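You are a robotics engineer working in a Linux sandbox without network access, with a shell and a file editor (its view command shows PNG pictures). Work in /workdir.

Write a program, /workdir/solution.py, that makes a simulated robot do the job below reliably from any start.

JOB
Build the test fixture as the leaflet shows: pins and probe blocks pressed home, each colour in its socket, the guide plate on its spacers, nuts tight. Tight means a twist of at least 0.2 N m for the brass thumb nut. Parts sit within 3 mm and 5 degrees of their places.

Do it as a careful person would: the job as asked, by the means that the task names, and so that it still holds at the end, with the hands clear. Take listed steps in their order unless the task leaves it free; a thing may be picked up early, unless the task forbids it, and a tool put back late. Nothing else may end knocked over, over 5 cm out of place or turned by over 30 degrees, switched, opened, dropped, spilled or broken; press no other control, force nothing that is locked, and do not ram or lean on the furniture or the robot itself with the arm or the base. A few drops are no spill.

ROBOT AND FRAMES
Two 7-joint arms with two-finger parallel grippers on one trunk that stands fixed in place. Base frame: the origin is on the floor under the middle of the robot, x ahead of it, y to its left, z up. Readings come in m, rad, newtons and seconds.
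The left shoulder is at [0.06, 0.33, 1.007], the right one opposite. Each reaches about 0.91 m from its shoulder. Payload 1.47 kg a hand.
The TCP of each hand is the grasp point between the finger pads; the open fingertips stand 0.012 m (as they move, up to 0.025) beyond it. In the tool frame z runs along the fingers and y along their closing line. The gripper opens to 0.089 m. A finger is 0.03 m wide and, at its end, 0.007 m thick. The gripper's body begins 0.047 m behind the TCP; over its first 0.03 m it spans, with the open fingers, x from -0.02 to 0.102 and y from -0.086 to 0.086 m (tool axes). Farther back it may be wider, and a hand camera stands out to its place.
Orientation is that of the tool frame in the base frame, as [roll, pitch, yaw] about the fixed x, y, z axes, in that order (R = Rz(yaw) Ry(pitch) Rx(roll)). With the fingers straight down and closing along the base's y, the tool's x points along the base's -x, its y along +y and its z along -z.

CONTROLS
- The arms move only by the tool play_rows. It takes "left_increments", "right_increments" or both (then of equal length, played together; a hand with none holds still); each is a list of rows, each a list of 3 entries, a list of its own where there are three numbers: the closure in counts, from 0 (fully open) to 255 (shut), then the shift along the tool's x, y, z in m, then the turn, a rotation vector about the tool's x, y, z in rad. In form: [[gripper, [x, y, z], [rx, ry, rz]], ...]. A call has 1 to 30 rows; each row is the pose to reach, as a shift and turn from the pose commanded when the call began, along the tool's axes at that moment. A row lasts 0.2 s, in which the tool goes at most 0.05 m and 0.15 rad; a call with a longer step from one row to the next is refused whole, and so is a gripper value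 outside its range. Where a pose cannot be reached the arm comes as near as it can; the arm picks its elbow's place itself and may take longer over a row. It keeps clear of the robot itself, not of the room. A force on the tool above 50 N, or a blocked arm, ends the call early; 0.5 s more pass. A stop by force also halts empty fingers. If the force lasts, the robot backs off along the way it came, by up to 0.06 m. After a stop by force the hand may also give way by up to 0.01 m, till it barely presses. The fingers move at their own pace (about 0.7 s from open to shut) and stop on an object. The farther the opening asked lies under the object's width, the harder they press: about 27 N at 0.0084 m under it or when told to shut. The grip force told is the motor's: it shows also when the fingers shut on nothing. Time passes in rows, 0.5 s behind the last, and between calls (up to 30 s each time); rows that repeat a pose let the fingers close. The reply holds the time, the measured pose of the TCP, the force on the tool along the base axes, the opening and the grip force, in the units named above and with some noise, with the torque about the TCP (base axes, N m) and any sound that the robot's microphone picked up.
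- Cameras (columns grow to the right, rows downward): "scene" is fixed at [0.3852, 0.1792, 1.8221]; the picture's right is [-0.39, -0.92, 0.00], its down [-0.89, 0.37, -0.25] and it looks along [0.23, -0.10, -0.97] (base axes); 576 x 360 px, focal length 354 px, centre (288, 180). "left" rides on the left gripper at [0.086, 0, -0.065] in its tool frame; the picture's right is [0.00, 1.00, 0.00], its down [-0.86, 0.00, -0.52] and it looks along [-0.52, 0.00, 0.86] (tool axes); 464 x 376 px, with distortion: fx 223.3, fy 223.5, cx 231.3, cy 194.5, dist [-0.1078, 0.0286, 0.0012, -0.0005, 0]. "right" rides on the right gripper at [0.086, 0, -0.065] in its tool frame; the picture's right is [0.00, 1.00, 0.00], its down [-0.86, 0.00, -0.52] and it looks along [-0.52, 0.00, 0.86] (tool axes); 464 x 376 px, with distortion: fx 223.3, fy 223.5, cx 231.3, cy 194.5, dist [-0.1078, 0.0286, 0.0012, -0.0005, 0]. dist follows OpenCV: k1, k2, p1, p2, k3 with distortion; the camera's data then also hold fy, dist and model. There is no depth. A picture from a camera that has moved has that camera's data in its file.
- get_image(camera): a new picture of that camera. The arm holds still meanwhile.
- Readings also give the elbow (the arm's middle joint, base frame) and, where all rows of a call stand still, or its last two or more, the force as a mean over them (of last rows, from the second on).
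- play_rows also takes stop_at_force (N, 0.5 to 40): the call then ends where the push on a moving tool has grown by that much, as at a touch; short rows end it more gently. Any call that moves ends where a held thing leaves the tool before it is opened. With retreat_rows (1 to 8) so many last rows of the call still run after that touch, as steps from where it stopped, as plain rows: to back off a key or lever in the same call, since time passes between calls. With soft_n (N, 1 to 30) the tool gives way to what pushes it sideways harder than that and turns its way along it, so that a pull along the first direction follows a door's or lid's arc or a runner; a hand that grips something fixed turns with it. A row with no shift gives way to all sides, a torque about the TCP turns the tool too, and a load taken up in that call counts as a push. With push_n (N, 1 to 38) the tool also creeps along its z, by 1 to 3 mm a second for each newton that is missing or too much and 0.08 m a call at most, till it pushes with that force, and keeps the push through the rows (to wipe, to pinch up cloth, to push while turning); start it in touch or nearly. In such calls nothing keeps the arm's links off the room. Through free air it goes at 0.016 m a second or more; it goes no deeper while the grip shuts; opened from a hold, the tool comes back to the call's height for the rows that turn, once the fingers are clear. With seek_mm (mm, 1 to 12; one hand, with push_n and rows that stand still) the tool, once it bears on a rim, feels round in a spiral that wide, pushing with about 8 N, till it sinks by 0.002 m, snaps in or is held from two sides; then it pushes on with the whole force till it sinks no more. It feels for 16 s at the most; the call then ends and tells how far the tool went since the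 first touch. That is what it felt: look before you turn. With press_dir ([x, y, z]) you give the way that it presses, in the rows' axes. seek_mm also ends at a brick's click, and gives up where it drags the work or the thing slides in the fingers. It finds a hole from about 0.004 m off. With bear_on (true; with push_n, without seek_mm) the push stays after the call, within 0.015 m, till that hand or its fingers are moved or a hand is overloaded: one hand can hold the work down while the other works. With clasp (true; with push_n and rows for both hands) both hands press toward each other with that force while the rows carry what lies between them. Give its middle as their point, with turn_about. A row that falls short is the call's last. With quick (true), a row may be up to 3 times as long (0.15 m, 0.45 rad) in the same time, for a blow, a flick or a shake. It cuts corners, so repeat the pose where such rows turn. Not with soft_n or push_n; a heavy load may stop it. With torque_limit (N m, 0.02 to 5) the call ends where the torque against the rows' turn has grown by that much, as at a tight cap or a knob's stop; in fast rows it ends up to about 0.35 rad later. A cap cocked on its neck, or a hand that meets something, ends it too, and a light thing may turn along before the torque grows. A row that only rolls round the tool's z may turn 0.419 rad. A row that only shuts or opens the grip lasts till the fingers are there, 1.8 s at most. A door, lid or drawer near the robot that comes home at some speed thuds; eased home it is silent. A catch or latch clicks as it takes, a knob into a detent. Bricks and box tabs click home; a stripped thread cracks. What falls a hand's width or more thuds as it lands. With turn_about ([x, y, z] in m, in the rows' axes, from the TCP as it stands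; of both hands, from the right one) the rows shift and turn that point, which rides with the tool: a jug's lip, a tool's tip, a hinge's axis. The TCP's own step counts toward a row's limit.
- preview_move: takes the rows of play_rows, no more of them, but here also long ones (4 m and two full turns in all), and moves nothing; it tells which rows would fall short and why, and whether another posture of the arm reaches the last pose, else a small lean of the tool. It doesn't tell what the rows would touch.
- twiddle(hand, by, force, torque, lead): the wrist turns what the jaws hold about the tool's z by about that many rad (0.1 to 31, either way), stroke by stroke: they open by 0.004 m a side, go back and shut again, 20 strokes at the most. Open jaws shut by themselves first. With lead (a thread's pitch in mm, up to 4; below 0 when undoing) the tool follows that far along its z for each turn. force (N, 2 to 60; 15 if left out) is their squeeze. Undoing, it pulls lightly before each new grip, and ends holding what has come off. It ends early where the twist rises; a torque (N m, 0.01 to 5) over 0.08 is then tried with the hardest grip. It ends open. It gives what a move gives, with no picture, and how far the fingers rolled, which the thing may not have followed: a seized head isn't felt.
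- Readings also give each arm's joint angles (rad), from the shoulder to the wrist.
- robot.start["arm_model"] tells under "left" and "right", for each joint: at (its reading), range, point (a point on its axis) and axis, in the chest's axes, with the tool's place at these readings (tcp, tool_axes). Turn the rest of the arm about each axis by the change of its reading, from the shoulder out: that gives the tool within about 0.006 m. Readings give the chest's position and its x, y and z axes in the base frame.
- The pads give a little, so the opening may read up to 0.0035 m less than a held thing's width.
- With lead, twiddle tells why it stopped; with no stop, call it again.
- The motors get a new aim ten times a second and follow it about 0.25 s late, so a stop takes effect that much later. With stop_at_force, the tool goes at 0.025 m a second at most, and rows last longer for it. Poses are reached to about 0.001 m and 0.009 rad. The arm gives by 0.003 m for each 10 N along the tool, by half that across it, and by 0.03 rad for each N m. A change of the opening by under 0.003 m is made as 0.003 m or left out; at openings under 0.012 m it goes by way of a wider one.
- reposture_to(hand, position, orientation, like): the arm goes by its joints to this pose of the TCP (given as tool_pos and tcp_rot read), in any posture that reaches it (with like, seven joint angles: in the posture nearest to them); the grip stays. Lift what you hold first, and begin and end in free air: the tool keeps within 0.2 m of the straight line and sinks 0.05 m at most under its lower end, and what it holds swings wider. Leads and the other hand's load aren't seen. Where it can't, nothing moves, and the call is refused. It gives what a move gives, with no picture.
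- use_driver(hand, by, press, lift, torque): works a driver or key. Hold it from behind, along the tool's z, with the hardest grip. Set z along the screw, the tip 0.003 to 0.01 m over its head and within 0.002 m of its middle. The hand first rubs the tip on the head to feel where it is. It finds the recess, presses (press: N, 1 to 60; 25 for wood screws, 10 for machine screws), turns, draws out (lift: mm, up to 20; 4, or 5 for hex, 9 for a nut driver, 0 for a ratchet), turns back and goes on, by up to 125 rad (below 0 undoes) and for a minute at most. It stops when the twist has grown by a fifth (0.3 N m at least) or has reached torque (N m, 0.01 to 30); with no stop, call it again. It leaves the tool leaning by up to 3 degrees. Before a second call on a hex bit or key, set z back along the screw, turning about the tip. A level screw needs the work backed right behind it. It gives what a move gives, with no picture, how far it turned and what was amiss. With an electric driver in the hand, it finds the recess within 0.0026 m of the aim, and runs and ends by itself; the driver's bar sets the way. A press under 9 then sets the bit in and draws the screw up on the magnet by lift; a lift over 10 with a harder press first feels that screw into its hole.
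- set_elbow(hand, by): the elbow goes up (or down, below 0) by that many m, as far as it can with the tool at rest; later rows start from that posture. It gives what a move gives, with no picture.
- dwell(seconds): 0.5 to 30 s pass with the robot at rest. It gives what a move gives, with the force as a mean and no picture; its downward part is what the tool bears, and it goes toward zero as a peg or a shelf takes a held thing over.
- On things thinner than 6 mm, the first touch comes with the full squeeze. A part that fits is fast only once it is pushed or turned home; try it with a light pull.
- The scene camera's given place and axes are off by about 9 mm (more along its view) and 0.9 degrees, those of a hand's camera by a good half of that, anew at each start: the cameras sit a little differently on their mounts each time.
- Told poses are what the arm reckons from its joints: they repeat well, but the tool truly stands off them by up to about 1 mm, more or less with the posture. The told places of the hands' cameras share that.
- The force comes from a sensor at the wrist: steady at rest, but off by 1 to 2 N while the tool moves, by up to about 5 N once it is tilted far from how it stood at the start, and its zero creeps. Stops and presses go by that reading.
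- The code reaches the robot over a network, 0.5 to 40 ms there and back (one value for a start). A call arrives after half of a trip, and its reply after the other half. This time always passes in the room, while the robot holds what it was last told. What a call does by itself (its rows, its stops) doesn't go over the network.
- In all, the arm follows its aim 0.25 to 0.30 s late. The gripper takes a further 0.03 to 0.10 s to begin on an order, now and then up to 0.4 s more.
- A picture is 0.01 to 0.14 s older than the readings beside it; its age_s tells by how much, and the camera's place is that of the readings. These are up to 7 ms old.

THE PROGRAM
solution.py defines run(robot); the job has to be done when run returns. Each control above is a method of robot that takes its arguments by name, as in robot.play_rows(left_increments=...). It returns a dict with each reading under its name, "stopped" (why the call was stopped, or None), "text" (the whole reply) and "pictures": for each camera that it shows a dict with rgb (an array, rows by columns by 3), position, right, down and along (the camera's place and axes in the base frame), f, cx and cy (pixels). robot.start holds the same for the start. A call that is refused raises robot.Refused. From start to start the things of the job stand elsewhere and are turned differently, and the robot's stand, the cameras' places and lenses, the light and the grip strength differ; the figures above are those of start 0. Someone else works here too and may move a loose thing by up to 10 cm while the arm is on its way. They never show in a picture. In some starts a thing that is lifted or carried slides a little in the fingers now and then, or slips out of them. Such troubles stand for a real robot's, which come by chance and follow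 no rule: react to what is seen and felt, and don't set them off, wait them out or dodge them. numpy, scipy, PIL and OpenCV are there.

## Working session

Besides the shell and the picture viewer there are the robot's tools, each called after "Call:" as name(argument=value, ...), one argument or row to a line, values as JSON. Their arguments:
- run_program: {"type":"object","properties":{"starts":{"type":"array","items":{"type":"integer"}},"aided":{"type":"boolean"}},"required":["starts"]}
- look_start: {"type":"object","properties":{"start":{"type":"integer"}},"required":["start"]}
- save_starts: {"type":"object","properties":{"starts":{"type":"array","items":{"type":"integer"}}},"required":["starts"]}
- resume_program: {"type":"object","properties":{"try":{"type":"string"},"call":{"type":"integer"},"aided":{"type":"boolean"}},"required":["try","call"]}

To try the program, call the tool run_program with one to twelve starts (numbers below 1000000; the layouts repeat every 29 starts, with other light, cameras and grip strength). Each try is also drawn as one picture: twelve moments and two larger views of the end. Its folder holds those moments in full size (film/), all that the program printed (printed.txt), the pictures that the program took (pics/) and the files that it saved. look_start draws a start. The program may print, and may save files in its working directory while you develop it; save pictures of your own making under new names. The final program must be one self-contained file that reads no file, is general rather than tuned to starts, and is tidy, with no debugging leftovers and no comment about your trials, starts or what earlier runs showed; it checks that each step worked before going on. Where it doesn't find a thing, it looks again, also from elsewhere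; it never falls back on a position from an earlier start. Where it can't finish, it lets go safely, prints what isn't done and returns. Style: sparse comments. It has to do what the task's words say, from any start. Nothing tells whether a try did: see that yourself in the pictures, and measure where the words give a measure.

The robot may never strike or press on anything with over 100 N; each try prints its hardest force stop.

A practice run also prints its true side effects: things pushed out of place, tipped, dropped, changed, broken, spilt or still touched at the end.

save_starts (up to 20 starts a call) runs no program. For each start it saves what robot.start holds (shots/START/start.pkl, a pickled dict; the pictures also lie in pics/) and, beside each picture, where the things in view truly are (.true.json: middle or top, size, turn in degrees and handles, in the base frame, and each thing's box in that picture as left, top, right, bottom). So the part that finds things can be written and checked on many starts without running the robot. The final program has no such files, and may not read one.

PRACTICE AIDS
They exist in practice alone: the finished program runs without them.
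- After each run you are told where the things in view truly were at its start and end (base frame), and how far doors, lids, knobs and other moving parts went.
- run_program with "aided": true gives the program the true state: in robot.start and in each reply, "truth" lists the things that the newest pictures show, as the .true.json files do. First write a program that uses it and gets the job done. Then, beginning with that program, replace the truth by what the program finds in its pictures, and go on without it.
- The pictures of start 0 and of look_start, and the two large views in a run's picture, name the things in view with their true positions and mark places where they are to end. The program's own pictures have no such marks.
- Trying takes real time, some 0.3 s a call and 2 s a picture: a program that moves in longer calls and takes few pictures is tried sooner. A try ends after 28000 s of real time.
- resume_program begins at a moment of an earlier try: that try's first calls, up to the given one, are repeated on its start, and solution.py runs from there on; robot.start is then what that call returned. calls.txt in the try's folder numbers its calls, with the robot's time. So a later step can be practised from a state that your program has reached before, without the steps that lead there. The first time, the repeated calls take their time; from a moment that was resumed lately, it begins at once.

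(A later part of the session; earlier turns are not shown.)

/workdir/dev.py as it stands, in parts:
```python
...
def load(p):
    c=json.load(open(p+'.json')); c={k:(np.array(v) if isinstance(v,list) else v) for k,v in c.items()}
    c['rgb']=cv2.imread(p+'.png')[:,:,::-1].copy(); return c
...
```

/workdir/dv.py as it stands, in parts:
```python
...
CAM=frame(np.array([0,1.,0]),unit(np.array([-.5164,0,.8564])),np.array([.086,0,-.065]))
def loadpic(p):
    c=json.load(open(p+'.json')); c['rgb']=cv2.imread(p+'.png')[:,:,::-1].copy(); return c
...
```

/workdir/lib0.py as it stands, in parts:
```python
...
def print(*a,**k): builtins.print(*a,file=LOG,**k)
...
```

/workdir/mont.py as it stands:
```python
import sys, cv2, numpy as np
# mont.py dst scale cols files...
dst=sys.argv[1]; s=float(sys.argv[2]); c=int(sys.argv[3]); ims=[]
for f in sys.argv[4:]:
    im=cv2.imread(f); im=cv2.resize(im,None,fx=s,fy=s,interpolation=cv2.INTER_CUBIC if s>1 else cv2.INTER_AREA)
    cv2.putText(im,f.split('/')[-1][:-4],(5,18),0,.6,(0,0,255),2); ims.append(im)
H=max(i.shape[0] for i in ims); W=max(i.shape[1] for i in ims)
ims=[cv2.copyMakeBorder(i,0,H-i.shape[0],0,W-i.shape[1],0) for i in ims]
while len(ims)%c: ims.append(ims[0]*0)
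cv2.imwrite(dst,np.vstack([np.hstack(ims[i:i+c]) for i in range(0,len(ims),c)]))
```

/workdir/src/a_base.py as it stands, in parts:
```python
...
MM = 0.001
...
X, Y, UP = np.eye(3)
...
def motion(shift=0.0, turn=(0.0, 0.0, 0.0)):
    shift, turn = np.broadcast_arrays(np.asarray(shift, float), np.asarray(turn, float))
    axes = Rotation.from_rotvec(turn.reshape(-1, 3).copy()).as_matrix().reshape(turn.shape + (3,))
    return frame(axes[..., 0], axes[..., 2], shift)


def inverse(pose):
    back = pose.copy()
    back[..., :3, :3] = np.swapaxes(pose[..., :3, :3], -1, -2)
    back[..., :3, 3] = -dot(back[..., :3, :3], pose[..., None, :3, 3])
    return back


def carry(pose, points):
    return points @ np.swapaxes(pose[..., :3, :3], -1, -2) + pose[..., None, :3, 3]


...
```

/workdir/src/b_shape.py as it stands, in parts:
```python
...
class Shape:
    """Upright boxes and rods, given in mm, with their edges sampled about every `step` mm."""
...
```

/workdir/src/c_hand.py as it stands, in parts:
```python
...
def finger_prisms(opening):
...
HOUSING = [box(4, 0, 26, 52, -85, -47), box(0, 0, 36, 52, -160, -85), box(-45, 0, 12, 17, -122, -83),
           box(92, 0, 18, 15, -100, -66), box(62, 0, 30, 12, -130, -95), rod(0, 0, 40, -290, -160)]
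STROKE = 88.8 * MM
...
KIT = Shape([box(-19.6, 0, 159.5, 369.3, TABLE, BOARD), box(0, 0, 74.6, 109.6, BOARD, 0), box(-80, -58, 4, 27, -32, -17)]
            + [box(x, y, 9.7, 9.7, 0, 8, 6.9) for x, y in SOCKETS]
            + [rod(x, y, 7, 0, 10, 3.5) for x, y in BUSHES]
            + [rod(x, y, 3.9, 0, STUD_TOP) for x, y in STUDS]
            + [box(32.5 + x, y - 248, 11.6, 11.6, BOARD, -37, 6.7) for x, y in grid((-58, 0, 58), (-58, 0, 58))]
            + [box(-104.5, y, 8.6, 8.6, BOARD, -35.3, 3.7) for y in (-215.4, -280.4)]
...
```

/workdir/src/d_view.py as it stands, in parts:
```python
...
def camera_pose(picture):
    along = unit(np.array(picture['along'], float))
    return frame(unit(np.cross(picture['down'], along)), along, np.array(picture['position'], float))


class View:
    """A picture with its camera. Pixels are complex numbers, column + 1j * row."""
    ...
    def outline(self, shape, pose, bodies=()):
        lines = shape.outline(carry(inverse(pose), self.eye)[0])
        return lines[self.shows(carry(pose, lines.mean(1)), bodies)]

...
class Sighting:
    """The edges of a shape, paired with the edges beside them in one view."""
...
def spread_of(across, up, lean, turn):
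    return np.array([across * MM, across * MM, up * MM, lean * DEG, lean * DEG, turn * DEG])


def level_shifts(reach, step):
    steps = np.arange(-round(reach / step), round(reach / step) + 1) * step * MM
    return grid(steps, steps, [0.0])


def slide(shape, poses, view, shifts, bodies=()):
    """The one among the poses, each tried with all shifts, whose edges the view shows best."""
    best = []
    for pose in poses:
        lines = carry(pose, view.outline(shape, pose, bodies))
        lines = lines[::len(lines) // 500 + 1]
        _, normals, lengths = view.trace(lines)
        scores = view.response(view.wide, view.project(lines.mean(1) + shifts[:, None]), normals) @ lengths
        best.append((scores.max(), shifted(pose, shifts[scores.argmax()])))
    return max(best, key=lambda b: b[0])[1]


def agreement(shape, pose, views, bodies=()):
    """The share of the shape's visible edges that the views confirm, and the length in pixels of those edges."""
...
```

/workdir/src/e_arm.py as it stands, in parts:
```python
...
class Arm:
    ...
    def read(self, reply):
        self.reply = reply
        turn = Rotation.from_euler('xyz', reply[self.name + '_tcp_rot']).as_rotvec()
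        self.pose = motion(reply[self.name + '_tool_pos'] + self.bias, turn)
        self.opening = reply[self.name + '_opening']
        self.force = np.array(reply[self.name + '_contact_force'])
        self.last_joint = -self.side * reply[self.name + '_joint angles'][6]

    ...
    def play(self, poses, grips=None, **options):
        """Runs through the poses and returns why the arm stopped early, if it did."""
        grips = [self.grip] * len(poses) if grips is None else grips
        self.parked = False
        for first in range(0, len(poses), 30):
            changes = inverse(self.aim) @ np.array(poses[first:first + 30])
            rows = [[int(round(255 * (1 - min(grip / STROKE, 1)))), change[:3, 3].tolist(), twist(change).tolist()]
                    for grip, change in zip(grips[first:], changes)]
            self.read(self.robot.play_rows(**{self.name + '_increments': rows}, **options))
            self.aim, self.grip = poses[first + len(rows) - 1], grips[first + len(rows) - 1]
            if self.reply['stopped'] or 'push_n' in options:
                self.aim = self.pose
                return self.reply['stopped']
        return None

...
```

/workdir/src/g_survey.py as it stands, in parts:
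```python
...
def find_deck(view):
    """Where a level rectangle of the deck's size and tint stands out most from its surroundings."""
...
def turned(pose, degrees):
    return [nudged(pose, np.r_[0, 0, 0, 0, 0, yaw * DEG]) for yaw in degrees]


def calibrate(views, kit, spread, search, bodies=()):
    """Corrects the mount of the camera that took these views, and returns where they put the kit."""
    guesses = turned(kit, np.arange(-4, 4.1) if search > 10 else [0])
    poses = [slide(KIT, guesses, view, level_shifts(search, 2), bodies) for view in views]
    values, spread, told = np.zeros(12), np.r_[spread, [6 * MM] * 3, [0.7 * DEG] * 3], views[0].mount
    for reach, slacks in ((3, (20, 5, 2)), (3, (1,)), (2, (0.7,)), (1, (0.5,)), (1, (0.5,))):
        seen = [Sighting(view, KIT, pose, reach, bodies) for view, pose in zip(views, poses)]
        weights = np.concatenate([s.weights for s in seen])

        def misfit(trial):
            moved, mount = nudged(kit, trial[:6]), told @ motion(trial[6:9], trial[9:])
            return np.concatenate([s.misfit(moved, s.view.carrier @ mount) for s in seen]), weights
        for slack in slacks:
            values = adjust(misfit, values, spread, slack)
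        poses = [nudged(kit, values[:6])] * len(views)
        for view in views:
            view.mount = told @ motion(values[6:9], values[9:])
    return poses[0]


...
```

Call:
run_program(
  starts=[12,14,15,16,17,18,19,20,25],
  aided=true,
)

```text
start 12: the program ran to its end; ended at 159 s after 109 calls; force stops 0; side effects: none; picture: runs/023_start12/film.png
truly, at the start (base frame, m): green guide plate middle [0.7, 0.186, 0.784], turned -90.0 degrees; white spacer middle [0.555, 0.321, 0.766], turned -2.0 degrees; white spacer middle [0.466, 0.317, 0.766], turned 109.0 degrees; white spacer middle [0.508, 0.163, 0.774], turned -166.0 degrees; white spacer middle [0.474, 0.245, 0.774], turned -111.0 degrees; blue probe block middle [0.463, -0.255, 0.767], turned 165.0 degrees; red probe block middle [0.592, -0.362, 0.767], turned -161.0 degrees; blue probe block middle [0.572, -0.255, 0.767], turned -72.0 degrees; yellow probe block middle [0.623, -0.207, 0.767], turned 36.0 degrees; blue probe block middle [0.672, -0.226, 0.767], turned 158.0 degrees; red probe block middle [0.78, -0.166, 0.767], turned -120.0 degrees; red probe block middle [0.72, -0.425, 0.767], turned -13.0 degrees; yellow probe block middle [0.803, -0.404, 0.759], turned 70.0 degrees; yellow probe block middle [0.6, -0.45, 0.763], turned -58.0 degrees; tooling pin middle [0.631, -0.288, 0.765], turned 141.0 degrees; tooling pin middle [0.508, -0.298, 0.765], turned 7.0 degrees
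truly, at the end (base frame, m): green guide plate middle [0.7, 0.186, 0.784], turned -90.0 degrees; white spacer middle [0.555, 0.321, 0.766], turned -2.0 degrees; white spacer middle [0.466, 0.317, 0.766], turned 109.0 degrees; white spacer middle [0.508, 0.163, 0.774], turned -166.0 degrees; white spacer middle [0.474, 0.245, 0.774], turned -111.0 degrees; blue probe block middle [0.463, -0.255, 0.767], turned 165.0 degrees; red probe block middle [0.592, -0.362, 0.767], turned -161.0 degrees; blue probe block middle [0.572, -0.255, 0.767], turned -72.0 degrees; yellow probe block middle [0.623, -0.207, 0.767], turned 36.0 degrees; blue probe block middle [0.672, -0.226, 0.767], turned 158.0 degrees; red probe block middle [0.78, -0.166, 0.767], turned -120.0 degrees; red probe block middle [0.72, -0.425, 0.767], turned -13.0 degrees; yellow probe block middle [0.803, -0.404, 0.759], turned 70.0 degrees; yellow probe block middle [0.6, -0.45, 0.763], turned -58.0 degrees; tooling pin middle [0.631, -0.288, 0.765], turned 141.0 degrees; tooling pin middle [0.508, -0.298, 0.765], turned 7.0 degrees
kit err [-0.8  0.1  0.5] bias [-0.6 -0.4  1.1] brbybrryy t 159 real 217

start 14: the program ran to its end; ended at 163 s after 108 calls; force stops 0; side effects: none; picture: runs/023_start14/film.png
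truly, at the start (base frame, m): green guide plate middle [0.65, 0.136, 0.784], turned -90.0 degrees; white spacer middle [0.398, -0.021, 0.766], turned -131.0 degrees; white spacer middle [0.429, 0.149, 0.774], turned -17.0 degrees; white spacer middle [0.441, -0.03, 0.774], turned 112.0 degrees; white spacer middle [0.426, 0.087, 0.774], turned -128.0 degrees; blue probe block middle [0.71, -0.409, 0.767], turned -58.0 degrees; red probe block middle [0.522, -0.34, 0.767], turned -12.0 degrees; blue probe block middle [0.497, -0.275, 0.767], turned -104.0 degrees; yellow probe block middle [0.707, -0.304, 0.767], turned 97.0 degrees; blue probe block middle [0.463, -0.298, 0.767], turned -177.0 degrees; red probe block middle [0.393, -0.455, 0.759], turned -128.0 degrees; red probe block middle [0.716, -0.248, 0.767], turned 168.0 degrees; yellow probe block middle [0.471, -0.106, 0.767], turned -99.0 degrees; yellow probe block middle [0.538, -0.486, 0.767], turned -117.0 degrees; tooling pin middle [0.747, -0.379, 0.759], turned 18.0 degrees; tooling pin middle [0.402, -0.374, 0.757], turned -99.0 degrees
truly, at the end (base frame, m): green guide plate middle [0.65, 0.136, 0.784], turned -90.0 degrees; white spacer middle [0.398, -0.021, 0.766], turned -131.0 degrees; white spacer middle [0.429, 0.149, 0.774], turned -17.0 degrees; white spacer middle [0.441, -0.03, 0.774], turned 112.0 degrees; white spacer middle [0.426, 0.087, 0.774], turned -128.0 degrees; blue probe block middle [0.71, -0.409, 0.767], turned -58.0 degrees; red probe block middle [0.522, -0.34, 0.767], turned -12.0 degrees; blue probe block middle [0.497, -0.275, 0.767], turned -104.0 degrees; yellow probe block middle [0.707, -0.304, 0.767], turned 97.0 degrees; blue probe block middle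 [0.463, -0.298, 0.767], turned -177.0 degrees; red probe block middle [0.393, -0.455, 0.759], turned -128.0 degrees; red probe block middle [0.716, -0.248, 0.767], turned 168.0 degrees; yellow probe block middle [0.471, -0.106, 0.767], turned -99.0 degrees; yellow probe block middle [0.538, -0.486, 0.767], turned -117.0 degrees; tooling pin middle [0.747, -0.379, 0.759], turned 18.0 degrees; tooling pin middle [0.402, -0.374, 0.757], turned -99.0 degrees
kit err [ 0.1  0.2 -0.2] bias [ 0.1 -0.1  0. ] brbybrryy t 163 real 216

start 15: the program ran to its end; ended at 158 s after 109 calls; force stops 0; side effects: none; picture: runs/023_start15/film.png
truly, at the start (base frame, m): green guide plate middle [0.75, 0.286, 0.784], turned -90.0 degrees; white spacer middle [0.52, 0.267, 0.774], turned 89.0 degrees; white spacer middle [0.55, 0.055, 0.774], turned 156.0 degrees; white spacer middle [0.544, 0.092, 0.774], turned -153.0 degrees; white spacer middle [0.553, -0.022, 0.774], turned 11.0 degrees; blue probe block middle [0.683, -0.127, 0.767], turned 22.0 degrees; red probe block middle [0.647, -0.199, 0.767], turned 41.0 degrees; blue probe block middle [0.704, -0.277, 0.767], turned 84.0 degrees; yellow probe block middle [0.803, 0.124, 0.767], turned 143.0 degrees; blue probe block middle [0.757, -0.358, 0.76], turned -72.0 degrees; red probe block middle [0.825, -0.064, 0.767], turned 48.0 degrees; red probe block middle [0.701, -0.336, 0.767], turned -40.0 degrees; yellow probe block middle [0.562, -0.145, 0.767], turned -167.0 degrees; yellow probe block middle [0.594, -0.325, 0.767], turned -19.0 degrees; tooling pin middle [0.567, -0.257, 0.765], turned 130.0 degrees; tooling pin middle [0.496, 0.009, 0.757], turned 92.0 degrees
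truly, at the end (base frame, m): green guide plate middle [0.75, 0.286, 0.784], turned -90.0 degrees; white spacer middle [0.52, 0.267, 0.774], turned 89.0 degrees; white spacer middle [0.55, 0.055, 0.774], turned 156.0 degrees; white spacer middle [0.544, 0.092, 0.774], turned -153.0 degrees; white spacer middle [0.553, -0.022, 0.774], turned 11.0 degrees; blue probe block middle [0.683, -0.127, 0.767], turned 22.0 degrees; red probe block middle [0.647, -0.199, 0.767], turned 41.0 degrees; blue probe block middle [0.704, -0.277, 0.767], turned 84.0 degrees; yellow probe block middle [0.803, 0.124, 0.767], turned 143.0 degrees; blue probe block middle [0.757, -0.358, 0.76], turned -72.0 degrees; red probe block middle [0.825, -0.064, 0.767], turned 48.0 degrees; red probe block middle [0.701, -0.336, 0.767], turned -40.0 degrees; yellow probe block middle [0.562, -0.145, 0.767], turned -167.0 degrees; yellow probe block middle [0.594, -0.325, 0.767], turned -19.0 degrees; tooling pin middle [0.567, -0.257, 0.765], turned 130.0 degrees; tooling pin middle [0.496, 0.009, 0.757], turned 92.0 degrees
kit err [ 0.   0.7 -0.2] bias [ 0.2  0.4 -0.2] brbybrryy t 158 real 226

start 16: the program ran to its end; ended at 158 s after 109 calls; force stops 0; side effects: none; picture: runs/023_start16/film.png
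truly, at the start (base frame, m): green guide plate middle [0.7, 0.186, 0.784], turned -90.0 degrees; white spacer middle [0.59, 0.189, 0.774], turned 89.0 degrees; white spacer middle [0.764, 0.023, 0.774], turned 171.0 degrees; white spacer middle [0.754, -0.03, 0.774], turned 100.0 degrees; white spacer middle [0.617, 0.325, 0.759], turned -4.0 degrees; blue probe block middle [0.763, -0.45, 0.761], turned -90.0 degrees; red probe block middle [0.544, -0.381, 0.767], turned -107.0 degrees; blue probe block middle [0.533, -0.112, 0.767], turned 125.0 degrees; yellow probe block middle [0.732, -0.456, 0.759], turned -81.0 degrees; blue probe block middle [0.595, -0.24, 0.767], turned 8.0 degrees; red probe block middle [0.531, -0.225, 0.767], turned 1.0 degrees; red probe block middle [0.731, -0.214, 0.767], turned 149.0 degrees; yellow probe block middle [0.765, -0.1, 0.767], turned -146.0 degrees; yellow probe block middle [0.479, -0.264, 0.767], turned 122.0 degrees; tooling pin middle [0.571, -0.315, 0.765], turned 91.0 degrees; tooling pin middle [0.478, -0.416, 0.765], turned 32.0 degrees
truly, at the end (base frame, m): green guide plate middle [0.7, 0.186, 0.784], turned -90.0 degrees; white spacer middle [0.59, 0.189, 0.774], turned 89.0 degrees; white spacer middle [0.764, 0.023, 0.774], turned 171.0 degrees; white spacer middle [0.754, -0.03, 0.774], turned 100.0 degrees; white spacer middle [0.617, 0.325, 0.759], turned -4.0 degrees; blue probe block middle [0.763, -0.45, 0.761], turned -90.0 degrees; red probe block middle [0.544, -0.381, 0.767], turned -107.0 degrees; blue probe block middle [0.533, -0.112, 0.767], turned 125.0 degrees; yellow probe block middle [0.732, -0.456, 0.759], turned -81.0 degrees; blue probe block middle [0.595, -0.24, 0.767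], turned 8.0 degrees; red probe block middle [0.531, -0.225, 0.767], turned 1.0 degrees; red probe block middle [0.731, -0.214, 0.767], turned 149.0 degrees; yellow probe block middle [0.765, -0.1, 0.767], turned -146.0 degrees; yellow probe block middle [0.479, -0.264, 0.767], turned 122.0 degrees; tooling pin middle [0.571, -0.315, 0.765], turned 91.0 degrees; brass thumb nut middle [0.455, 0.099, 0.759], turned 18.0 degrees
kit err [0.8 0.3 0.6] bias [ 0.8 -0.8  6.4] brbybrryy t 158 real 227

start 17: the program crashed; ended at 79 s after 48 calls; force stops 0; side effects: none; picture: runs/023_start17/film.png
truly, at the start (base frame, m): green guide plate middle [0.6, 0.286, 0.784], turned -90.0 degrees; white spacer middle [0.369, 0.312, 0.774], turned -41.0 degrees; white spacer middle [0.433, 0.048, 0.774], turned -102.0 degrees; white spacer middle [0.544, 0.416, 0.766], turned -42.0 degrees; white spacer middle [0.345, 0.365, 0.759], turned -124.0 degrees; blue probe block middle [0.657, -0.073, 0.767], turned -57.0 degrees; red probe block middle [0.647, 0.123, 0.767], turned 37.0 degrees; blue probe block middle [0.616, -0.237, 0.767], turned 105.0 degrees; yellow probe block middle [0.548, -0.156, 0.767], turned -129.0 degrees; blue probe block middle [0.373, -0.069, 0.767], turned 44.0 degrees; red probe block middle [0.433, -0.141, 0.767], turned 102.0 degrees; red probe block middle [0.561, -0.319, 0.767], turned 149.0 degrees; yellow probe block middle [0.424, -0.273, 0.767], turned 2.0 degrees; yellow probe block middle [0.474, -0.323, 0.767], turned 62.0 degrees; tooling pin middle [0.348, -0.01, 0.758], turned 169.0 degrees; tooling pin middle [0.699, -0.251, 0.76], turned 3.0 degrees
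truly, at the end (base frame, m): green guide plate middle [0.6, 0.286, 0.784], turned -90.0 degrees; white spacer middle [0.369, 0.312, 0.774], turned -41.0 degrees; white spacer middle [0.433, 0.048, 0.774], turned -102.0 degrees; white spacer middle [0.544, 0.416, 0.766], turned -42.0 degrees; white spacer middle [0.345, 0.365, 0.759], turned -124.0 degrees; blue probe block middle [0.657, -0.073, 0.767], turned -57.0 degrees; red probe block middle [0.647, 0.123, 0.767], turned 37.0 degrees; blue probe block middle [0.616, -0.237, 0.767], turned 105.0 degrees; yellow probe block middle [0.548, -0.156, 0.767], turned -129.0 degrees; blue probe block middle [0.373, -0.069, 0.767], turned 44.0 degrees; red probe block middle [0.433, -0.141, 0.767], turned 102.0 degrees; red probe block middle [0.561, -0.319, 0.767], turned 149.0 degrees; yellow probe block middle [0.424, -0.273, 0.767], turned 2.0 degrees; yellow probe block middle [0.474, -0.323, 0.767], turned 62.0 degrees; tooling pin middle [0.348, -0.01, 0.758], turned 169.0 degrees; tooling pin middle [0.699, -0.251, 0.76], turned 3.0 degrees
Traceback (most recent call last):
  File "solution.py", line 987, in run
    views = scene.acquaint(scene.arms[0], True) + scene.acquaint(scene.arms[1], False)
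            ~~~~~~~~~~~~~~~~~~~~~~~~~~~~~~~~~~~~^~~~~~~~~~~~~~~~~~~~~~~~~~~~~~~~~~~~~~
TypeError: can only concatenate list (not "NoneType") to list

start 18: the program crashed; ended at 60 s after 32 calls; force stops 0; side effects: none; picture: runs/023_start18/film.png
truly, at the start (base frame, m): green guide plate middle [0.7, 0.236, 0.784], turned -90.0 degrees; white spacer middle [0.449, 0.102, 0.766], turned 172.0 degrees; white spacer middle [0.49, 0.102, 0.774], turned 91.0 degrees; white spacer middle [0.478, 0.012, 0.774], turned 99.0 degrees; white spacer middle [0.476, -0.082, 0.774], turned 134.0 degrees; blue probe block middle [0.474, -0.129, 0.767], turned -125.0 degrees; red probe block middle [0.789, -0.282, 0.767], turned 5.0 degrees; blue probe block middle [0.446, -0.239, 0.759], turned 97.0 degrees; yellow probe block middle [0.694, -0.174, 0.767], turned 14.0 degrees; blue probe block middle [0.517, -0.294, 0.767], turned -88.0 degrees; red probe block middle [0.538, -0.091, 0.767], turned 0.0 degrees; red probe block middle [0.801, -0.135, 0.77], turned -8.0 degrees; yellow probe block middle [0.657, -0.16, 0.767], turned 81.0 degrees; yellow probe block middle [0.593, -0.257, 0.767], turned -80.0 degrees; tooling pin middle [0.474, -0.03, 0.765], turned -21.0 degrees; tooling pin middle [0.448, -0.309, 0.757], turned 124.0 degrees
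truly, at the end (base frame, m): green guide plate middle [0.7, 0.236, 0.784], turned -90.0 degrees; white spacer middle [0.449, 0.102, 0.766], turned 172.0 degrees; white spacer middle [0.49, 0.102, 0.774], turned 91.0 degrees; white spacer middle [0.478, 0.012, 0.774], turned 99.0 degrees; white spacer middle [0.476, -0.082, 0.774], turned 134.0 degrees; blue probe block middle [0.474, -0.129, 0.767], turned -125.0 degrees; red probe block middle [0.789, -0.282, 0.767], turned 5.0 degrees; blue probe block middle [0.446, -0.239, 0.759], turned 97.0 degrees; yellow probe block middle [0.694, -0.174, 0.767], turned 14.0 degrees; blue probe block middle [0.517, -0.294, 0.767], turned -89.0 degrees; red probe block middle [0.53, -0.088, 0.767], turned -2.0 degrees; red probe block middle [0.801, -0.135, 0.77], turned -8.0 degrees; yellow probe block middle [0.593, -0.257, 0.767], turned -80.0 degrees; tooling pin middle [0.474, -0.03, 0.765], turned -21.0 degrees; tooling pin middle [0.448, -0.309, 0.757], turned 124.0 degrees; brass thumb nut middle [0.452, 0.198, 0.759], turned 18.0 degrees
Traceback (most recent call last):
  File "solution.py", line 987, in run
    views = scene.acquaint(scene.arms[0], True) + scene.acquaint(scene.arms[1], False)
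            ~~~~~~~~~~~~~~~~~~~~~~~~~~~~~~~~~~~~^~~~~~~~~~~~~~~~~~~~~~~~~~~~~~~~~~~~~~
TypeError: unsupported operand type(s) for +: 'NoneType' and 'NoneType'

start 19: the program ran to its end; ended at 161 s after 108 calls; force stops 0; side effects: none; picture: runs/023_start19/film.png
truly, at the start (base frame, m): green guide plate middle [0.6, 0.236, 0.784], turned -90.0 degrees; white spacer middle [0.488, 0.373, 0.759], turned 3.0 degrees; white spacer middle [0.398, 0.14, 0.774], turned -6.0 degrees; white spacer middle [0.345, 0.093, 0.759], turned -89.0 degrees; white spacer middle [0.371, -0.16, 0.774], turned -10.0 degrees; blue probe block middle [0.553, -0.302, 0.767], turned -85.0 degrees; red probe block middle [0.459, -0.316, 0.767], turned -172.0 degrees; blue probe block middle [0.621, -0.349, 0.767], turned 129.0 degrees; yellow probe block middle [0.407, -0.391, 0.767], turned -98.0 degrees; blue probe block middle [0.522, -0.41, 0.76], turned -64.0 degrees; red probe block middle [0.661, -0.009, 0.767], turned -18.0 degrees; red probe block middle [0.39, -0.205, 0.767], turned 109.0 degrees; yellow probe block middle [0.452, -0.159, 0.767], turned -13.0 degrees; yellow probe block middle [0.406, -0.094, 0.767], turned -64.0 degrees; tooling pin middle [0.585, -0.248, 0.765], turned 84.0 degrees; tooling pin middle [0.526, -0.158, 0.765], turned 73.0 degrees
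truly, at the end (base frame, m): green guide plate middle [0.6, 0.236, 0.784], turned -90.0 degrees; white spacer middle [0.488, 0.373, 0.759], turned 3.0 degrees; white spacer middle [0.398, 0.14, 0.774], turned -6.0 degrees; white spacer middle [0.345, 0.093, 0.759], turned -89.0 degrees; white spacer middle [0.371, -0.16, 0.774], turned -10.0 degrees; blue probe block middle [0.553, -0.302, 0.767], turned -85.0 degrees; red probe block middle [0.459, -0.316, 0.767], turned -172.0 degrees; blue probe block middle [0.621, -0.349, 0.767], turned 129.0 degrees; yellow probe block middle [0.407, -0.391, 0.767], turned -98.0 degrees; blue probe block middle [0.522, -0.41, 0.76], turned -64.0 degrees; red probe block middle [0.661, -0.009, 0.767], turned -18.0 degrees; red probe block middle [0.39, -0.205, 0.767], turned 109.0 degrees; yellow probe block middle [0.452, -0.159, 0.767], turned -13.0 degrees; yellow probe block middle [0.406, -0.094, 0.767], turned -64.0 degrees; tooling pin middle [0.585, -0.248, 0.765], turned 84.0 degrees; tooling pin middle [0.526, -0.158, 0.765], turned 73.0 degrees
kit err [-0.1  0.2  0.1] bias [ 0.5 -0.2  2.2] brbybrryy t 161 real 211

start 20: the program ran to its end; ended at 168 s after 131 calls; force stops 0; side effects: none; picture: runs/023_start20/film.png
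truly, at the start (base frame, m): green guide plate middle [0.75, 0.236, 0.784], turned -90.0 degrees; white spacer middle [0.607, 0.311, 0.774], turned 11.0 degrees; white spacer middle [0.533, 0.175, 0.774], turned -91.0 degrees; white spacer middle [0.507, 0.366, 0.766], turned 146.0 degrees; white spacer middle [0.804, -0.062, 0.774], turned -177.0 degrees; blue probe block middle [0.83, -0.025, 0.767], turned 171.0 degrees; red probe block middle [0.749, -0.176, 0.767], turned 34.0 degrees; blue probe block middle [0.718, -0.237, 0.767], turned -40.0 degrees; yellow probe block middle [0.56, -0.007, 0.767], turned -144.0 degrees; blue probe block middle [0.588, -0.185, 0.767], turned -95.0 degrees; red probe block middle [0.562, -0.128, 0.767], turned -53.0 degrees; red probe block middle [0.563, -0.41, 0.759], turned -111.0 degrees; yellow probe block middle [0.498, 0.017, 0.762], turned -135.0 degrees; yellow probe block middle [0.523, -0.303, 0.767], turned 168.0 degrees; tooling pin middle [0.838, -0.267, 0.765], turned -142.0 degrees; tooling pin middle [0.69, -0.311, 0.765], turned 74.0 degrees
truly, at the end (base frame, m): green guide plate middle [0.75, 0.236, 0.784], turned -90.0 degrees; white spacer middle [0.607, 0.311, 0.774], turned 11.0 degrees; white spacer middle [0.533, 0.175, 0.774], turned -91.0 degrees; white spacer middle [0.507, 0.366, 0.766], turned 146.0 degrees; white spacer middle [0.804, -0.062, 0.774], turned -177.0 degrees; blue probe block middle [0.83, -0.025, 0.767], turned 171.0 degrees; red probe block middle [0.749, -0.176, 0.767], turned 34.0 degrees; blue probe block middle [0.718, -0.237, 0.767], turned -40.0 degrees; yellow probe block middle [0.56, -0.007, 0.767], turned -144.0 degrees; blue probe block middle [0.588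, -0.185, 0.767], turned -95.0 degrees; red probe block middle [0.562, -0.128, 0.767], turned -53.0 degrees; red probe block middle [0.563, -0.41, 0.759], turned -111.0 degrees; yellow probe block middle [0.498, 0.017, 0.762], turned -135.0 degrees; tooling pin middle [0.838, -0.267, 0.765], turned -142.0 degrees; tooling pin middle [0.69, -0.311, 0.765], turned 74.0 degrees; brass thumb nut middle [0.5, 0.23, 0.762], turned -100.0 degrees
kit err [0.9 1.1 0.8] bias [1.  1.1 0.6] brbybrryy t 168 real 212

start 25: the program ran to its end; ended at 168 s after 123 calls; force stops 0; side effects: none; picture: runs/023_start25/film.png
truly, at the start (base frame, m): green guide plate middle [0.75, 0.136, 0.784], turned -90.0 degrees; white spacer middle [0.589, 0.157, 0.774], turned 59.0 degrees; white spacer middle [0.629, 0.27, 0.766], turned 66.0 degrees; white spacer middle [0.501, -0.231, 0.766], turned -153.0 degrees; white spacer middle [0.527, 0.272, 0.759], turned 0.0 degrees; blue probe block middle [0.703, -0.497, 0.762], turned -99.0 degrees; red probe block middle [0.84, -0.401, 0.766], turned 6.0 degrees; blue probe block middle [0.581, -0.48, 0.767], turned 118.0 degrees; yellow probe block middle [0.754, -0.467, 0.767], turned 142.0 degrees; blue probe block middle [0.571, -0.331, 0.767], turned -124.0 degrees; red probe block middle [0.828, -0.272, 0.767], turned 27.0 degrees; red probe block middle [0.601, -0.294, 0.767], turned -85.0 degrees; yellow probe block middle [0.509, -0.432, 0.765], turned -180.0 degrees; yellow probe block middle [0.66, -0.5, 0.761], turned -130.0 degrees; tooling pin middle [0.651, -0.374, 0.768], turned 170.0 degrees; tooling pin middle [0.554, -0.439, 0.765], turned 15.0 degrees
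truly, at the end (base frame, m): green guide plate middle [0.75, 0.136, 0.784], turned -90.0 degrees; white spacer middle [0.589, 0.157, 0.774], turned 59.0 degrees; white spacer middle [0.629, 0.27, 0.766], turned 66.0 degrees; white spacer middle [0.501, -0.231, 0.766], turned -153.0 degrees; white spacer middle [0.527, 0.272, 0.759], turned 0.0 degrees; blue probe block middle [0.703, -0.497, 0.762], turned -99.0 degrees; red probe block middle [0.84, -0.401, 0.766], turned 6.0 degrees; blue probe block middle [0.581, -0.48, 0.767], turned 118.0 degrees; yellow probe block middle [0.754, -0.467, 0.767], turned 142.0 degrees; blue probe block middle [0.571, -0.331, 0.767], turned -124.0 degrees; red probe block middle [0.828, -0.272, 0.767], turned 27.0 degrees; red probe block middle [0.601, -0.294, 0.767], turned -85.0 degrees; yellow probe block middle [0.509, -0.432, 0.765], turned -180.0 degrees; yellow probe block middle [0.66, -0.5, 0.761], turned -130.0 degrees; tooling pin middle [0.651, -0.374, 0.768], turned 170.0 degrees; tooling pin middle [0.554, -0.439, 0.765], turned 15.0 degrees
kit err [0.5 0.7 0.2] bias [0.3 1.  1.4] brbybrryy t 168 real 229
```

```bash
cd /workdir && ls runs/023_start18/pics runs/023_start17/pics | head -60 | tr '\n' ' '; grep -v get_image runs/023_start18/log.txt | cut -c1-190 | sed 's/play_rows//; s/_increments//' | head -36; python3 mont.py v/a.png 0.7 5 runs/023_start18/pics/0*_scene.png $(ls runs/023_start18/pics/*_left.png runs/023_start18/pics/*_right.png | grep -v 000_) $(ls runs/023_start17/pics/*_right.png | grep -v 000_)
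```

```text
runs/023_start17/pics: 000_left.json 000_left.png 000_right.json 000_right.png 000_scene.json 000_scene.png 007_scene.json 007_scene.png 010_left.json 010_left.png 014_left.json 014_left.png 018_left.json 018_left.png 022_left.json 022_left.png 026_left.json 026_left.png 029_left.json 029_left.png 033_left.json 033_left.png 036_left.json 036_left.png 040_left.json 040_left.png 043_left.json 043_left.png 049_right.json 049_right.png 052_right.json 052_right.png 056_right.json 056_right.png 059_right.json 059_right.png  runs/023_start18/pics: 000_left.json 000_left.png 000_right.json 000_right.png 000_scene.json 000_scene.png 008_scene.json 008_scene.png 012_left.json 012_left.png 015_left.json 015_left.png 019_left.json 019_left.png 022_left.json 022_left.png 029_right.json 029_right.png 032_right.json 032_right.png 036_right.json   #1 t=7  {'right': 30} pos=[0.2308, -0.4987, 1.0571] op=0.0887 F=[0.7, 0.1, 0.1] q=[-0.2, -0.9, -0.4, 2.4, -0.3, 1.6, 0.4]  
  #2 t=7  {'right': 1} pos=[0.2294, -0.5005, 1.0566] op=0.0887 F=[0.3, 0.0, -0.1] q=[-0.2, -0.9, -0.4, 2.4, -0.3, 1.6, 0.4]  
  #3 t=14  {'left': 30} pos=[0.2305, 0.4985, 1.0574] op=0.0887 F=[0.0, -0.4, -0.9] q=[-0.4, -0.9, -0.2, 2.4, -0.2, 1.5, 0.2]  
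  #4 t=15  {'left': 1} pos=[0.2297, 0.5009, 1.0578] op=0.0887 F=[-0.1, -0.6, 0.2] q=[-0.4, -0.9, -0.2, 2.4, -0.2, 1.5, 0.2]  
  #5 t=16  {'left': 1} pos=[0.2297, 0.5007, 1.0578] op=0.0887 F=[0.0, -0.4, 0.2] q=[-0.4, -0.9, -0.2, 2.4, -0.2, 1.5, 0.2]  
  #7 t=20  {'left': 17} pos=[0.6213, -0.0353, 0.9552] op=0.0887 F=[1.2, -0.6, 0.9] q=[0.3, 0.8, 0.8, 1.2, -1.1, 1.5, 1.8]  
  #8 t=20  {'left': 1} pos=[0.6211, -0.0351, 0.9553] op=0.0887 F=[1.3, -0.3, 0.6] q=[0.3, 0.8, 0.8, 1.2, -1.1, 1.5, 1.8]  
   look left posture [ 0.06  0.59  1.22 -1.65] last -1.824 off 0.7709404865694948
  #10 t=23  {'left': 9} pos=[0.6896, 0.0366, 0.9188] op=0.0887 F=[0.5, -0.1, 0.3] q=[-0.1, 1.0, 0.9, 1.1, -0.6, 1.2, 2.1]  
  #11 t=24  {'left': 1} pos=[0.6893, 0.0362, 0.9188] op=0.0887 F=[0.4, -0.3, 0.5] q=[-0.1, 1.0, 0.9, 1.1, -0.6, 1.2, 2.1]  
   look left posture [ 0.04  0.19  1.16 -1.72] last -2.061 off 0.5488834881748403
  #13 t=29  {'left': 21} pos=[0.6324, 0.0067, 0.9012] op=0.0887 F=[2.0, -0.1, 0.6] q=[-0.1, 0.8, 1.0, 1.6, -1.3, 1.1, 0.3]  
  #14 t=30  {'left': 1} pos=[0.6324, 0.0067, 0.901] op=0.0887 F=[1.8, -0.4, 0.5] q=[-0.1, 0.8, 1.0, 1.6, -1.3, 1.1, 0.3]  
   look left posture [ 0.13  0.69  0.76 -0.04] last -0.279 off 0.4441252524261648
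  #16 t=32  {'left': 10} pos=[0.6439, 0.1059, 0.8672] op=0.0887 F=[2.3, -0.2, 2.0] q=[-0.9, 1.2, 1.2, 2.0, -1.2, 0.2, 0.1]  
  #17 t=33  {'left': 1} pos=[0.6439, 0.1058, 0.8671] op=0.0887 F=[2.3, -0.2, 1.9] q=[-0.9, 1.2, 1.2, 2.0, -1.2, 0.2, 0.1]  
   look left posture [0.19 1.55 0.6  1.78] last -0.11 off 0.5424335710698103
  #19 t=42  {'left': 15} pos=[0.2296, 0.4999, 1.0573] op=0.0887 F=[0.2, -0.4, -0.2] q=[-2.7, 1.2, 2.5, 2.4, -0.6, 1.8, 0.8]  
  #20 t=47  {'right': 21} pos=[0.6975, -0.0647, 0.9558] op=0.0887 F=[0.4, -0.8, 0.3] q=[0.3, 0.8, -0.2, 1.0, 0.7, 1.4, -1.7]  
  #21 t=47  {'right': 1} pos=[0.6965, -0.0639, 0.9555] op=0.0887 F=[0.1, -0.2, 0.5] q=[0.3, 0.8, -0.2, 1.0, 0.7, 1.4, -1.7]  
  #22 t=48  {'right': 1} pos=[0.6965, -0.064, 0.9555] op=0.0887 F=[0.1, -0.2, 0.5] q=[0.3, 0.8, -0.2, 1.0, 0.7, 1.4, -1.7]  
   look right posture [ 0.03  0.58  1.35 -1.66] last -1.716 off 0.5817687064587607
  #24 t=50  {'right': 5} pos=[0.6656, -0.1182, 0.8676] op=0.0887 F=[0.6, -0.3, 0.2] q=[0.2, 0.8, -0.2, 1.4, 1.0, 1.4, -1.8]  
  #25 t=51  {'right': 1} pos=[0.6656, -0.1182, 0.8675] op=0.0887 F=[1.2, -0.3, 0.1] q=[0.2, 0.8, -0.2, 1.4, 1.0, 1.4, -1.8]  
   look right posture [ 0.07  0.94  1.31 -1.76] last -1.796 off 0.5829609262602554
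  #27 t=54  {'right': 12} pos=[0.622, 0.0127, 0.9107] op=0.0887 F=[0.0, 0.0, 0.4] q=[1.1, 0.9, -0.7, 1.1, 0.1, 1.3, -0.2]  
  #28 t=55  {'right': 1} pos=[0.622, 0.0132, 0.9108] op=0.0887 F=[0.0, 0.0, 0.3] q=[1.1, 0.9, -0.7, 1.1, 0.1, 1.3, -0.2]  
   look right posture [0.04 0.39 1.34 0.09] last -0.166 off 0.284571478312761
  #30 t=59  {'right': 18} pos=[0.6562, -0.0355, 0.9182] op=0.0887 F=[0.2, 0.3, 0.1] q=[0.9, 0.9, -0.8, 1.2, 0.8, 1.4, 1.5]  
  #31 t=60  {'right': 1} pos=[0.6562, -0.0356, 0.9181] op=0.0887 F=[0.2, 0.4, 0.1] q=[0.9, 0.9, -0.8, 1.2, 0.8, 1.4, 1.4]  
   look right posture [0.05 0.22 1.2  1.71] last 1.45 off 0.48569877647216175
```

View /workdir/v/a.png

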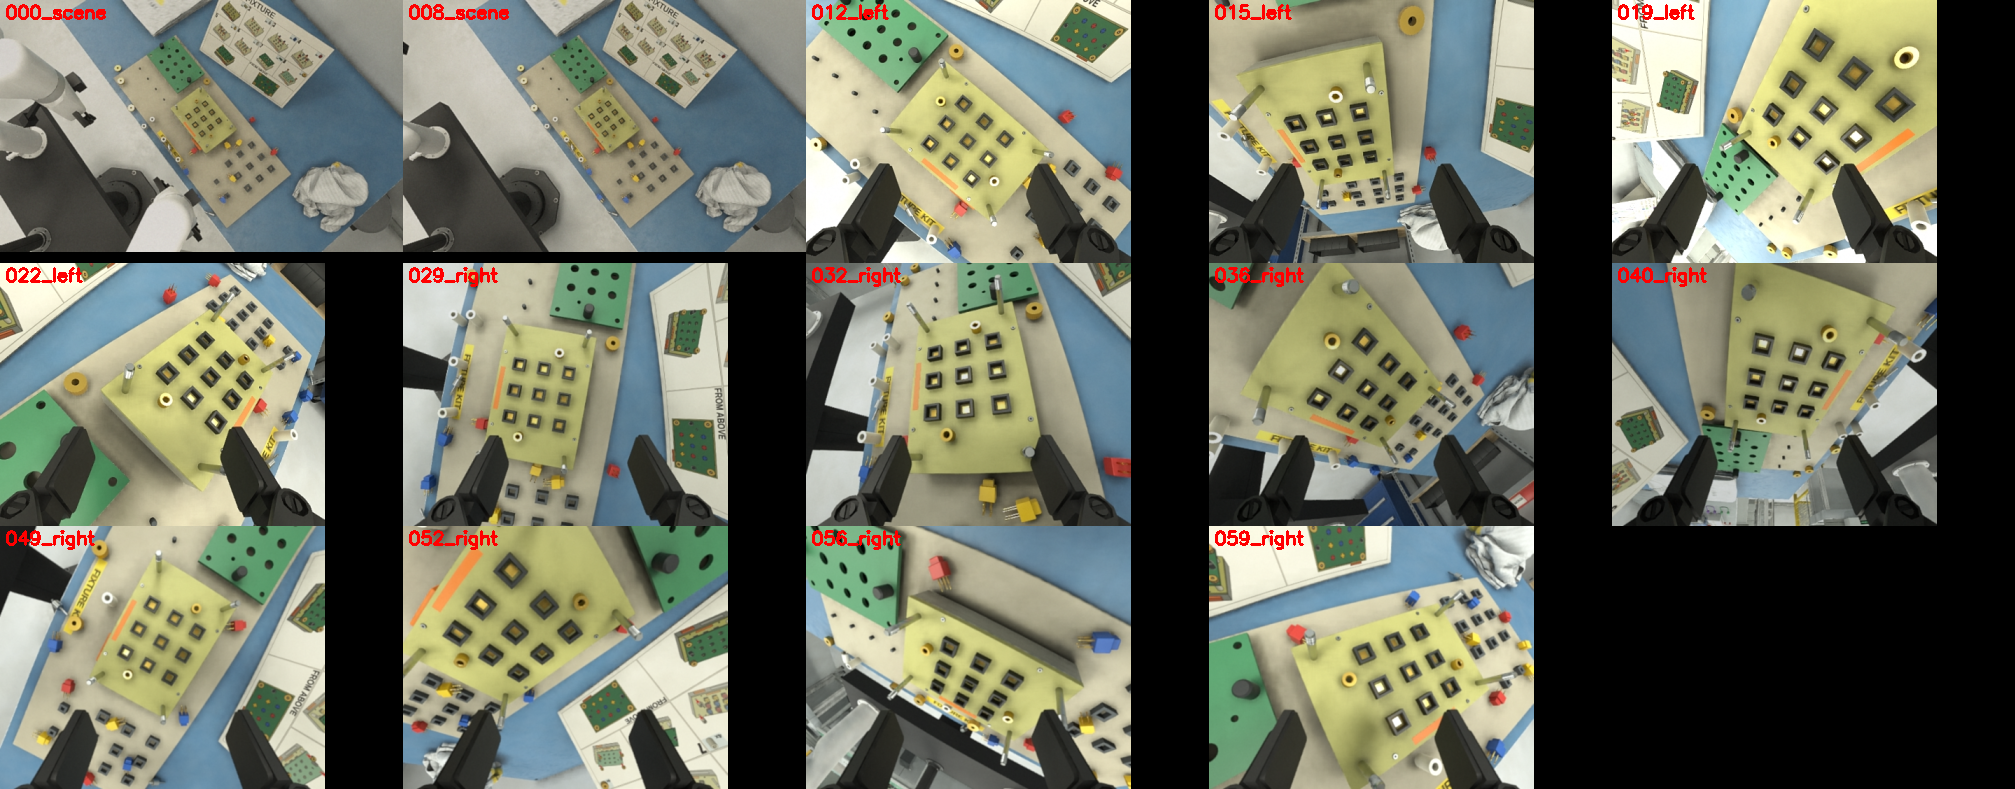

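```bash
cd /workdir && python3 - <<'EOF'
p='src/g_survey.py'; s=open(p).read()
s=s.replace('''    guesses = turned(kit, np.arange(-4, 4.1) if search > 10 else [0])
    poses = [slide(KIT, guesses, view, level_shifts(search, 2), bodies) for view in views]
''','''    guesses = turned(kit, (-3, -1.5, 0, 1.5, 3) if search > 10 else [0])
    shifts = np.concatenate([level_shifts(search, 2) + z * search * MM * UP for z in (-0.4, -0.2, 0, 0.2, 0.4)])
    poses = [slide(KIT, guesses, view, shifts) for view in views]
''').replace("def calibrate(views, kit, spread, search, bodies=()):","def calibrate(views, kit, spread, search):").replace("Sighting(view, KIT, pose, reach, bodies) for view, pose in zip","Sighting(view, KIT, pose, reach) for view, pose in zip")
open(p,'w').write(s)
p='src/d_view.py'; s=open(p).read()
s=s.replace("def slide(shape, poses, view, shifts, bodies=()):","def slide(shape, poses, view, shifts):").replace("lines = carry(pose, view.outline(shape, pose, bodies))\n        lines = lines[::len(lines) // 500 + 1]","lines = carry(pose, view.outline(shape, pose))\n        lines = lines[::len(lines) // 400 + 1]")
open(p,'w').write(s)
EOF
cat >> dv.py <<'EOF'
def runviews(run,arm,k=None):
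    out=[]
    for p in sorted(glob.glob(f'/workdir/{run}/pics/*_{arm}.json'))[1:][:k]:
        c=loadpic(p[:-5]); out.append(View(c,camera_pose(c)@inverse(CAM),CAM,Shape(finger_prisms(STROKE)+HOUSING[:1],50)))
    return out
def true_kit(n):
    t=[t for t in json.load(open(f'/workdir/shots/{n%29}/pics/000_scene.true.json')) if 'plate' in t['name']][0]
    return motion(np.r_[np.array(t['centre'][:2])-[.055,.2563],.804])
EOF
ls shots/3 shots/3/pics; head -c 400 shots/3/pics/000_scene.true.json
cat > c1.py <<'EOF'
from dv import *
import sys
for n in map(int,sys.argv[1:]):
  for arm in('left','right'):
    vs=runviews(f'runs/023_start{n}',arm,10); K=true_kit(n); t0=time.time()
    k=find_deck(vs[0]); e0=(k-K)[:3,3]*1e3
    k=calibrate(vs[:4],k,spread_of(20,8,.1,4),26); e1=(k-K)[:3,3]*1e3; ag=np.array([agreement(KIT,k,[v])[0] for v in vs[:4]])
    for v in vs: v.mount=vs[0].mount
    k=calibrate(vs,k,spread_of(3,3,.1,1),4); e2=(k-K)[:3,3]*1e3
    print(n,arm[0],e0.round(),e1.round(1),ag,e2.round(1),(inverse(CAM)@vs[0].mount)[:3,3].round(4)*1e3,round(time.time()-t0))
EOF
export OMP_NUM_THREADS=1; (python3 c1.py 12 14 16 17 > /tmp/o1 2>&1 &  python3 c1.py 18 19 20 25 > /tmp/o2 2>&1; wait); cat /tmp/o1 /tmp/o2
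```

```text
shots/3:
pics
start.pkl

shots/3/pics:
000_left.json
000_left.png
000_left.true.json
000_right.json
000_right.png
000_right.true.json
000_scene.json
000_scene.png
000_scene.true.json
{"time_s": 0.0, "things": [{"name": "green guide plate", "centre": [0.65, 0.186, 0.784], "size": [0.21, 0.14, 0.029], "yaw": -90.0, "tilt": 0, "foot_top_z": [0.77, 0.799], "box": [165, 125, 243, 175]}, {"name": "white spacer", "centre": [0.421, 0.296, 0.774], "size": [0.017, 0.017, 0.032], "yaw": -85.0, "tilt": 0, "foot_top_z": [0.758, 0.79]}, {"name": "white spacer", "centre": [0.719, 0.044, 0.77Traceback (most recent call last):
  File "/workdir/c1.py", line 5, in <module>
    vs=runviews(f'runs/023_start{n}',arm,10); K=true_kit(n); t0=time.time()
                                                ~~~~~~~~^^^
  File "/workdir/dv.py", line 39, in true_kit
    t=[t for t in json.load(open(f'/workdir/shots/{n%29}/pics/000_scene.true.json')) if 'plate' in t['name']][0]
                                                                                                   ~^^^^^^^^
TypeError: string indices must be integers, not 'str'
Traceback (most recent call last):
  File "/workdir/c1.py", line 5, in <module>
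    vs=runviews(f'runs/023_start{n}',arm,10); K=true_kit(n); t0=time.time()
                                                ~~~~~~~~^^^
  File "/workdir/dv.py", line 39, in true_kit
    t=[t for t in json.load(open(f'/workdir/shots/{n%29}/pics/000_scene.true.json')) if 'plate' in t['name']][0]
                                                                                                   ~^^^^^^^^
TypeError: string indices must be integers, not 'str'
```

```bash
cd /workdir && sed -i "s/000_scene.true.json')) if 'plate'/000_scene.true.json'))['things'] if 'plate'/" dv.py; export OMP_NUM_THREADS=1; (python3 c1.py 12 14 16 17 > /tmp/o1 2>&1 &  python3 c1.py 18 19 20 25 > /tmp/o2 2>&1; wait); cat /tmp/o1 /tmp/o2
```

```text
12 l [-1. -2. -4.] [-0.7  0.4 -0.2] [0.67 0.67 0.69 0.68] [-0.9  0.4  0. ] [ 0.4 -5.1 -5.5] 8
12 r [-1.  2. -4.] [-0.8 -0.6  1.1] [0.74 0.72 0.69 0.72] [-0.8 -0.4  0.7] [2.1 0.5 2.9] 8
14 l [ 1. -4. -4.] [-0.6  0.2 -0.1] [0.63 0.67 0.6  0.63] [-0.5  0.2 -0.5] [-6.5 -0.2 -4.6] 8
14 r [ 1.  0. -4.] [-0.3 -1.3  1.5] [0.74 0.73 0.78 0.71] [-0.3 -1.1  1.5] [ -0.1   4.4 -12. ] 8
16 l [ 3. -2. -4.] [0.9 0.2 1.1] [0.65 0.61 0.7  0.67] [1.  0.2 0.8] [-1.8  6.5  4.5] 8
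16 r [-1.  2. -4.] [1.3 0.4 1.6] [0.76 0.74 0.71 0.74] [1.3 0.6 1.3] [-0.9  3.6  6.2] 8
17 l [-1. -2. -4.] [-0.  -0.2 -0. ] [0.7  0.74 0.68 0.68] [-0.  -0.2 -0.2] [ 1.6 -4.2  1.9] 8
17 r [51. 26. -4.] [37.9  3.3  7.1] [0.09 0.14 0.11 0.22] [40.2  1.5  4.7] [ 3.7 -4.   7.4] 5
18 l [51. 40. -4.] [48.9 25.5  0.2] [0.02 0.14 0.1  0.1 ] [49.4 23.8 -0.8] [  8.9 -16.1   4.8] 6
18 r [ 3.  4. -4.] [-0.8  1.2  1.7] [0.68 0.73 0.25 0.3 ] [-0.1  2.3  0.8] [-5.6 -1.8  2.4] 7
19 l [ 3.  0. -4.] [ 0.3  0.6 -0.2] [0.67 0.7  0.68 0.7 ] [ 0.3  0.7 -0.5] [-0.3  3.2 -3.7] 9
19 r [ 3.  8. -4.] [-0.6  1.7  1.6] [0.78 0.71 0.77 0.72] [-0.6  1.8  0.7] [-2.5  0.5 10.3] 7
20 l [ 5. -8. -4.] [1.3 0.8 0.6] [0.68 0.65 0.66 0.67] [1.2 0.9 0.7] [-5.4 -0.5  2. ] 9
20 r [ 1. -4. -4.] [0.5 1.  1.1] [0.67 0.64 0.68 0.65] [0.5 1.  1.1] [-2.  -2.8 -3.8] 8
25 l [ 1.  4. -4.] [-0.2  0.7 -0. ] [0.69 0.74 0.71 0.69] [-0.1  0.7 -0.2] [-0.4  4.  -8.8] 9
25 r [-3.  0. -4.] [-1.  -1.1  0.2] [0.72 0.72 0.7  0.71] [-1.1 -1.1  0.2] [ 1.9 -0.7  3.3] 8
```

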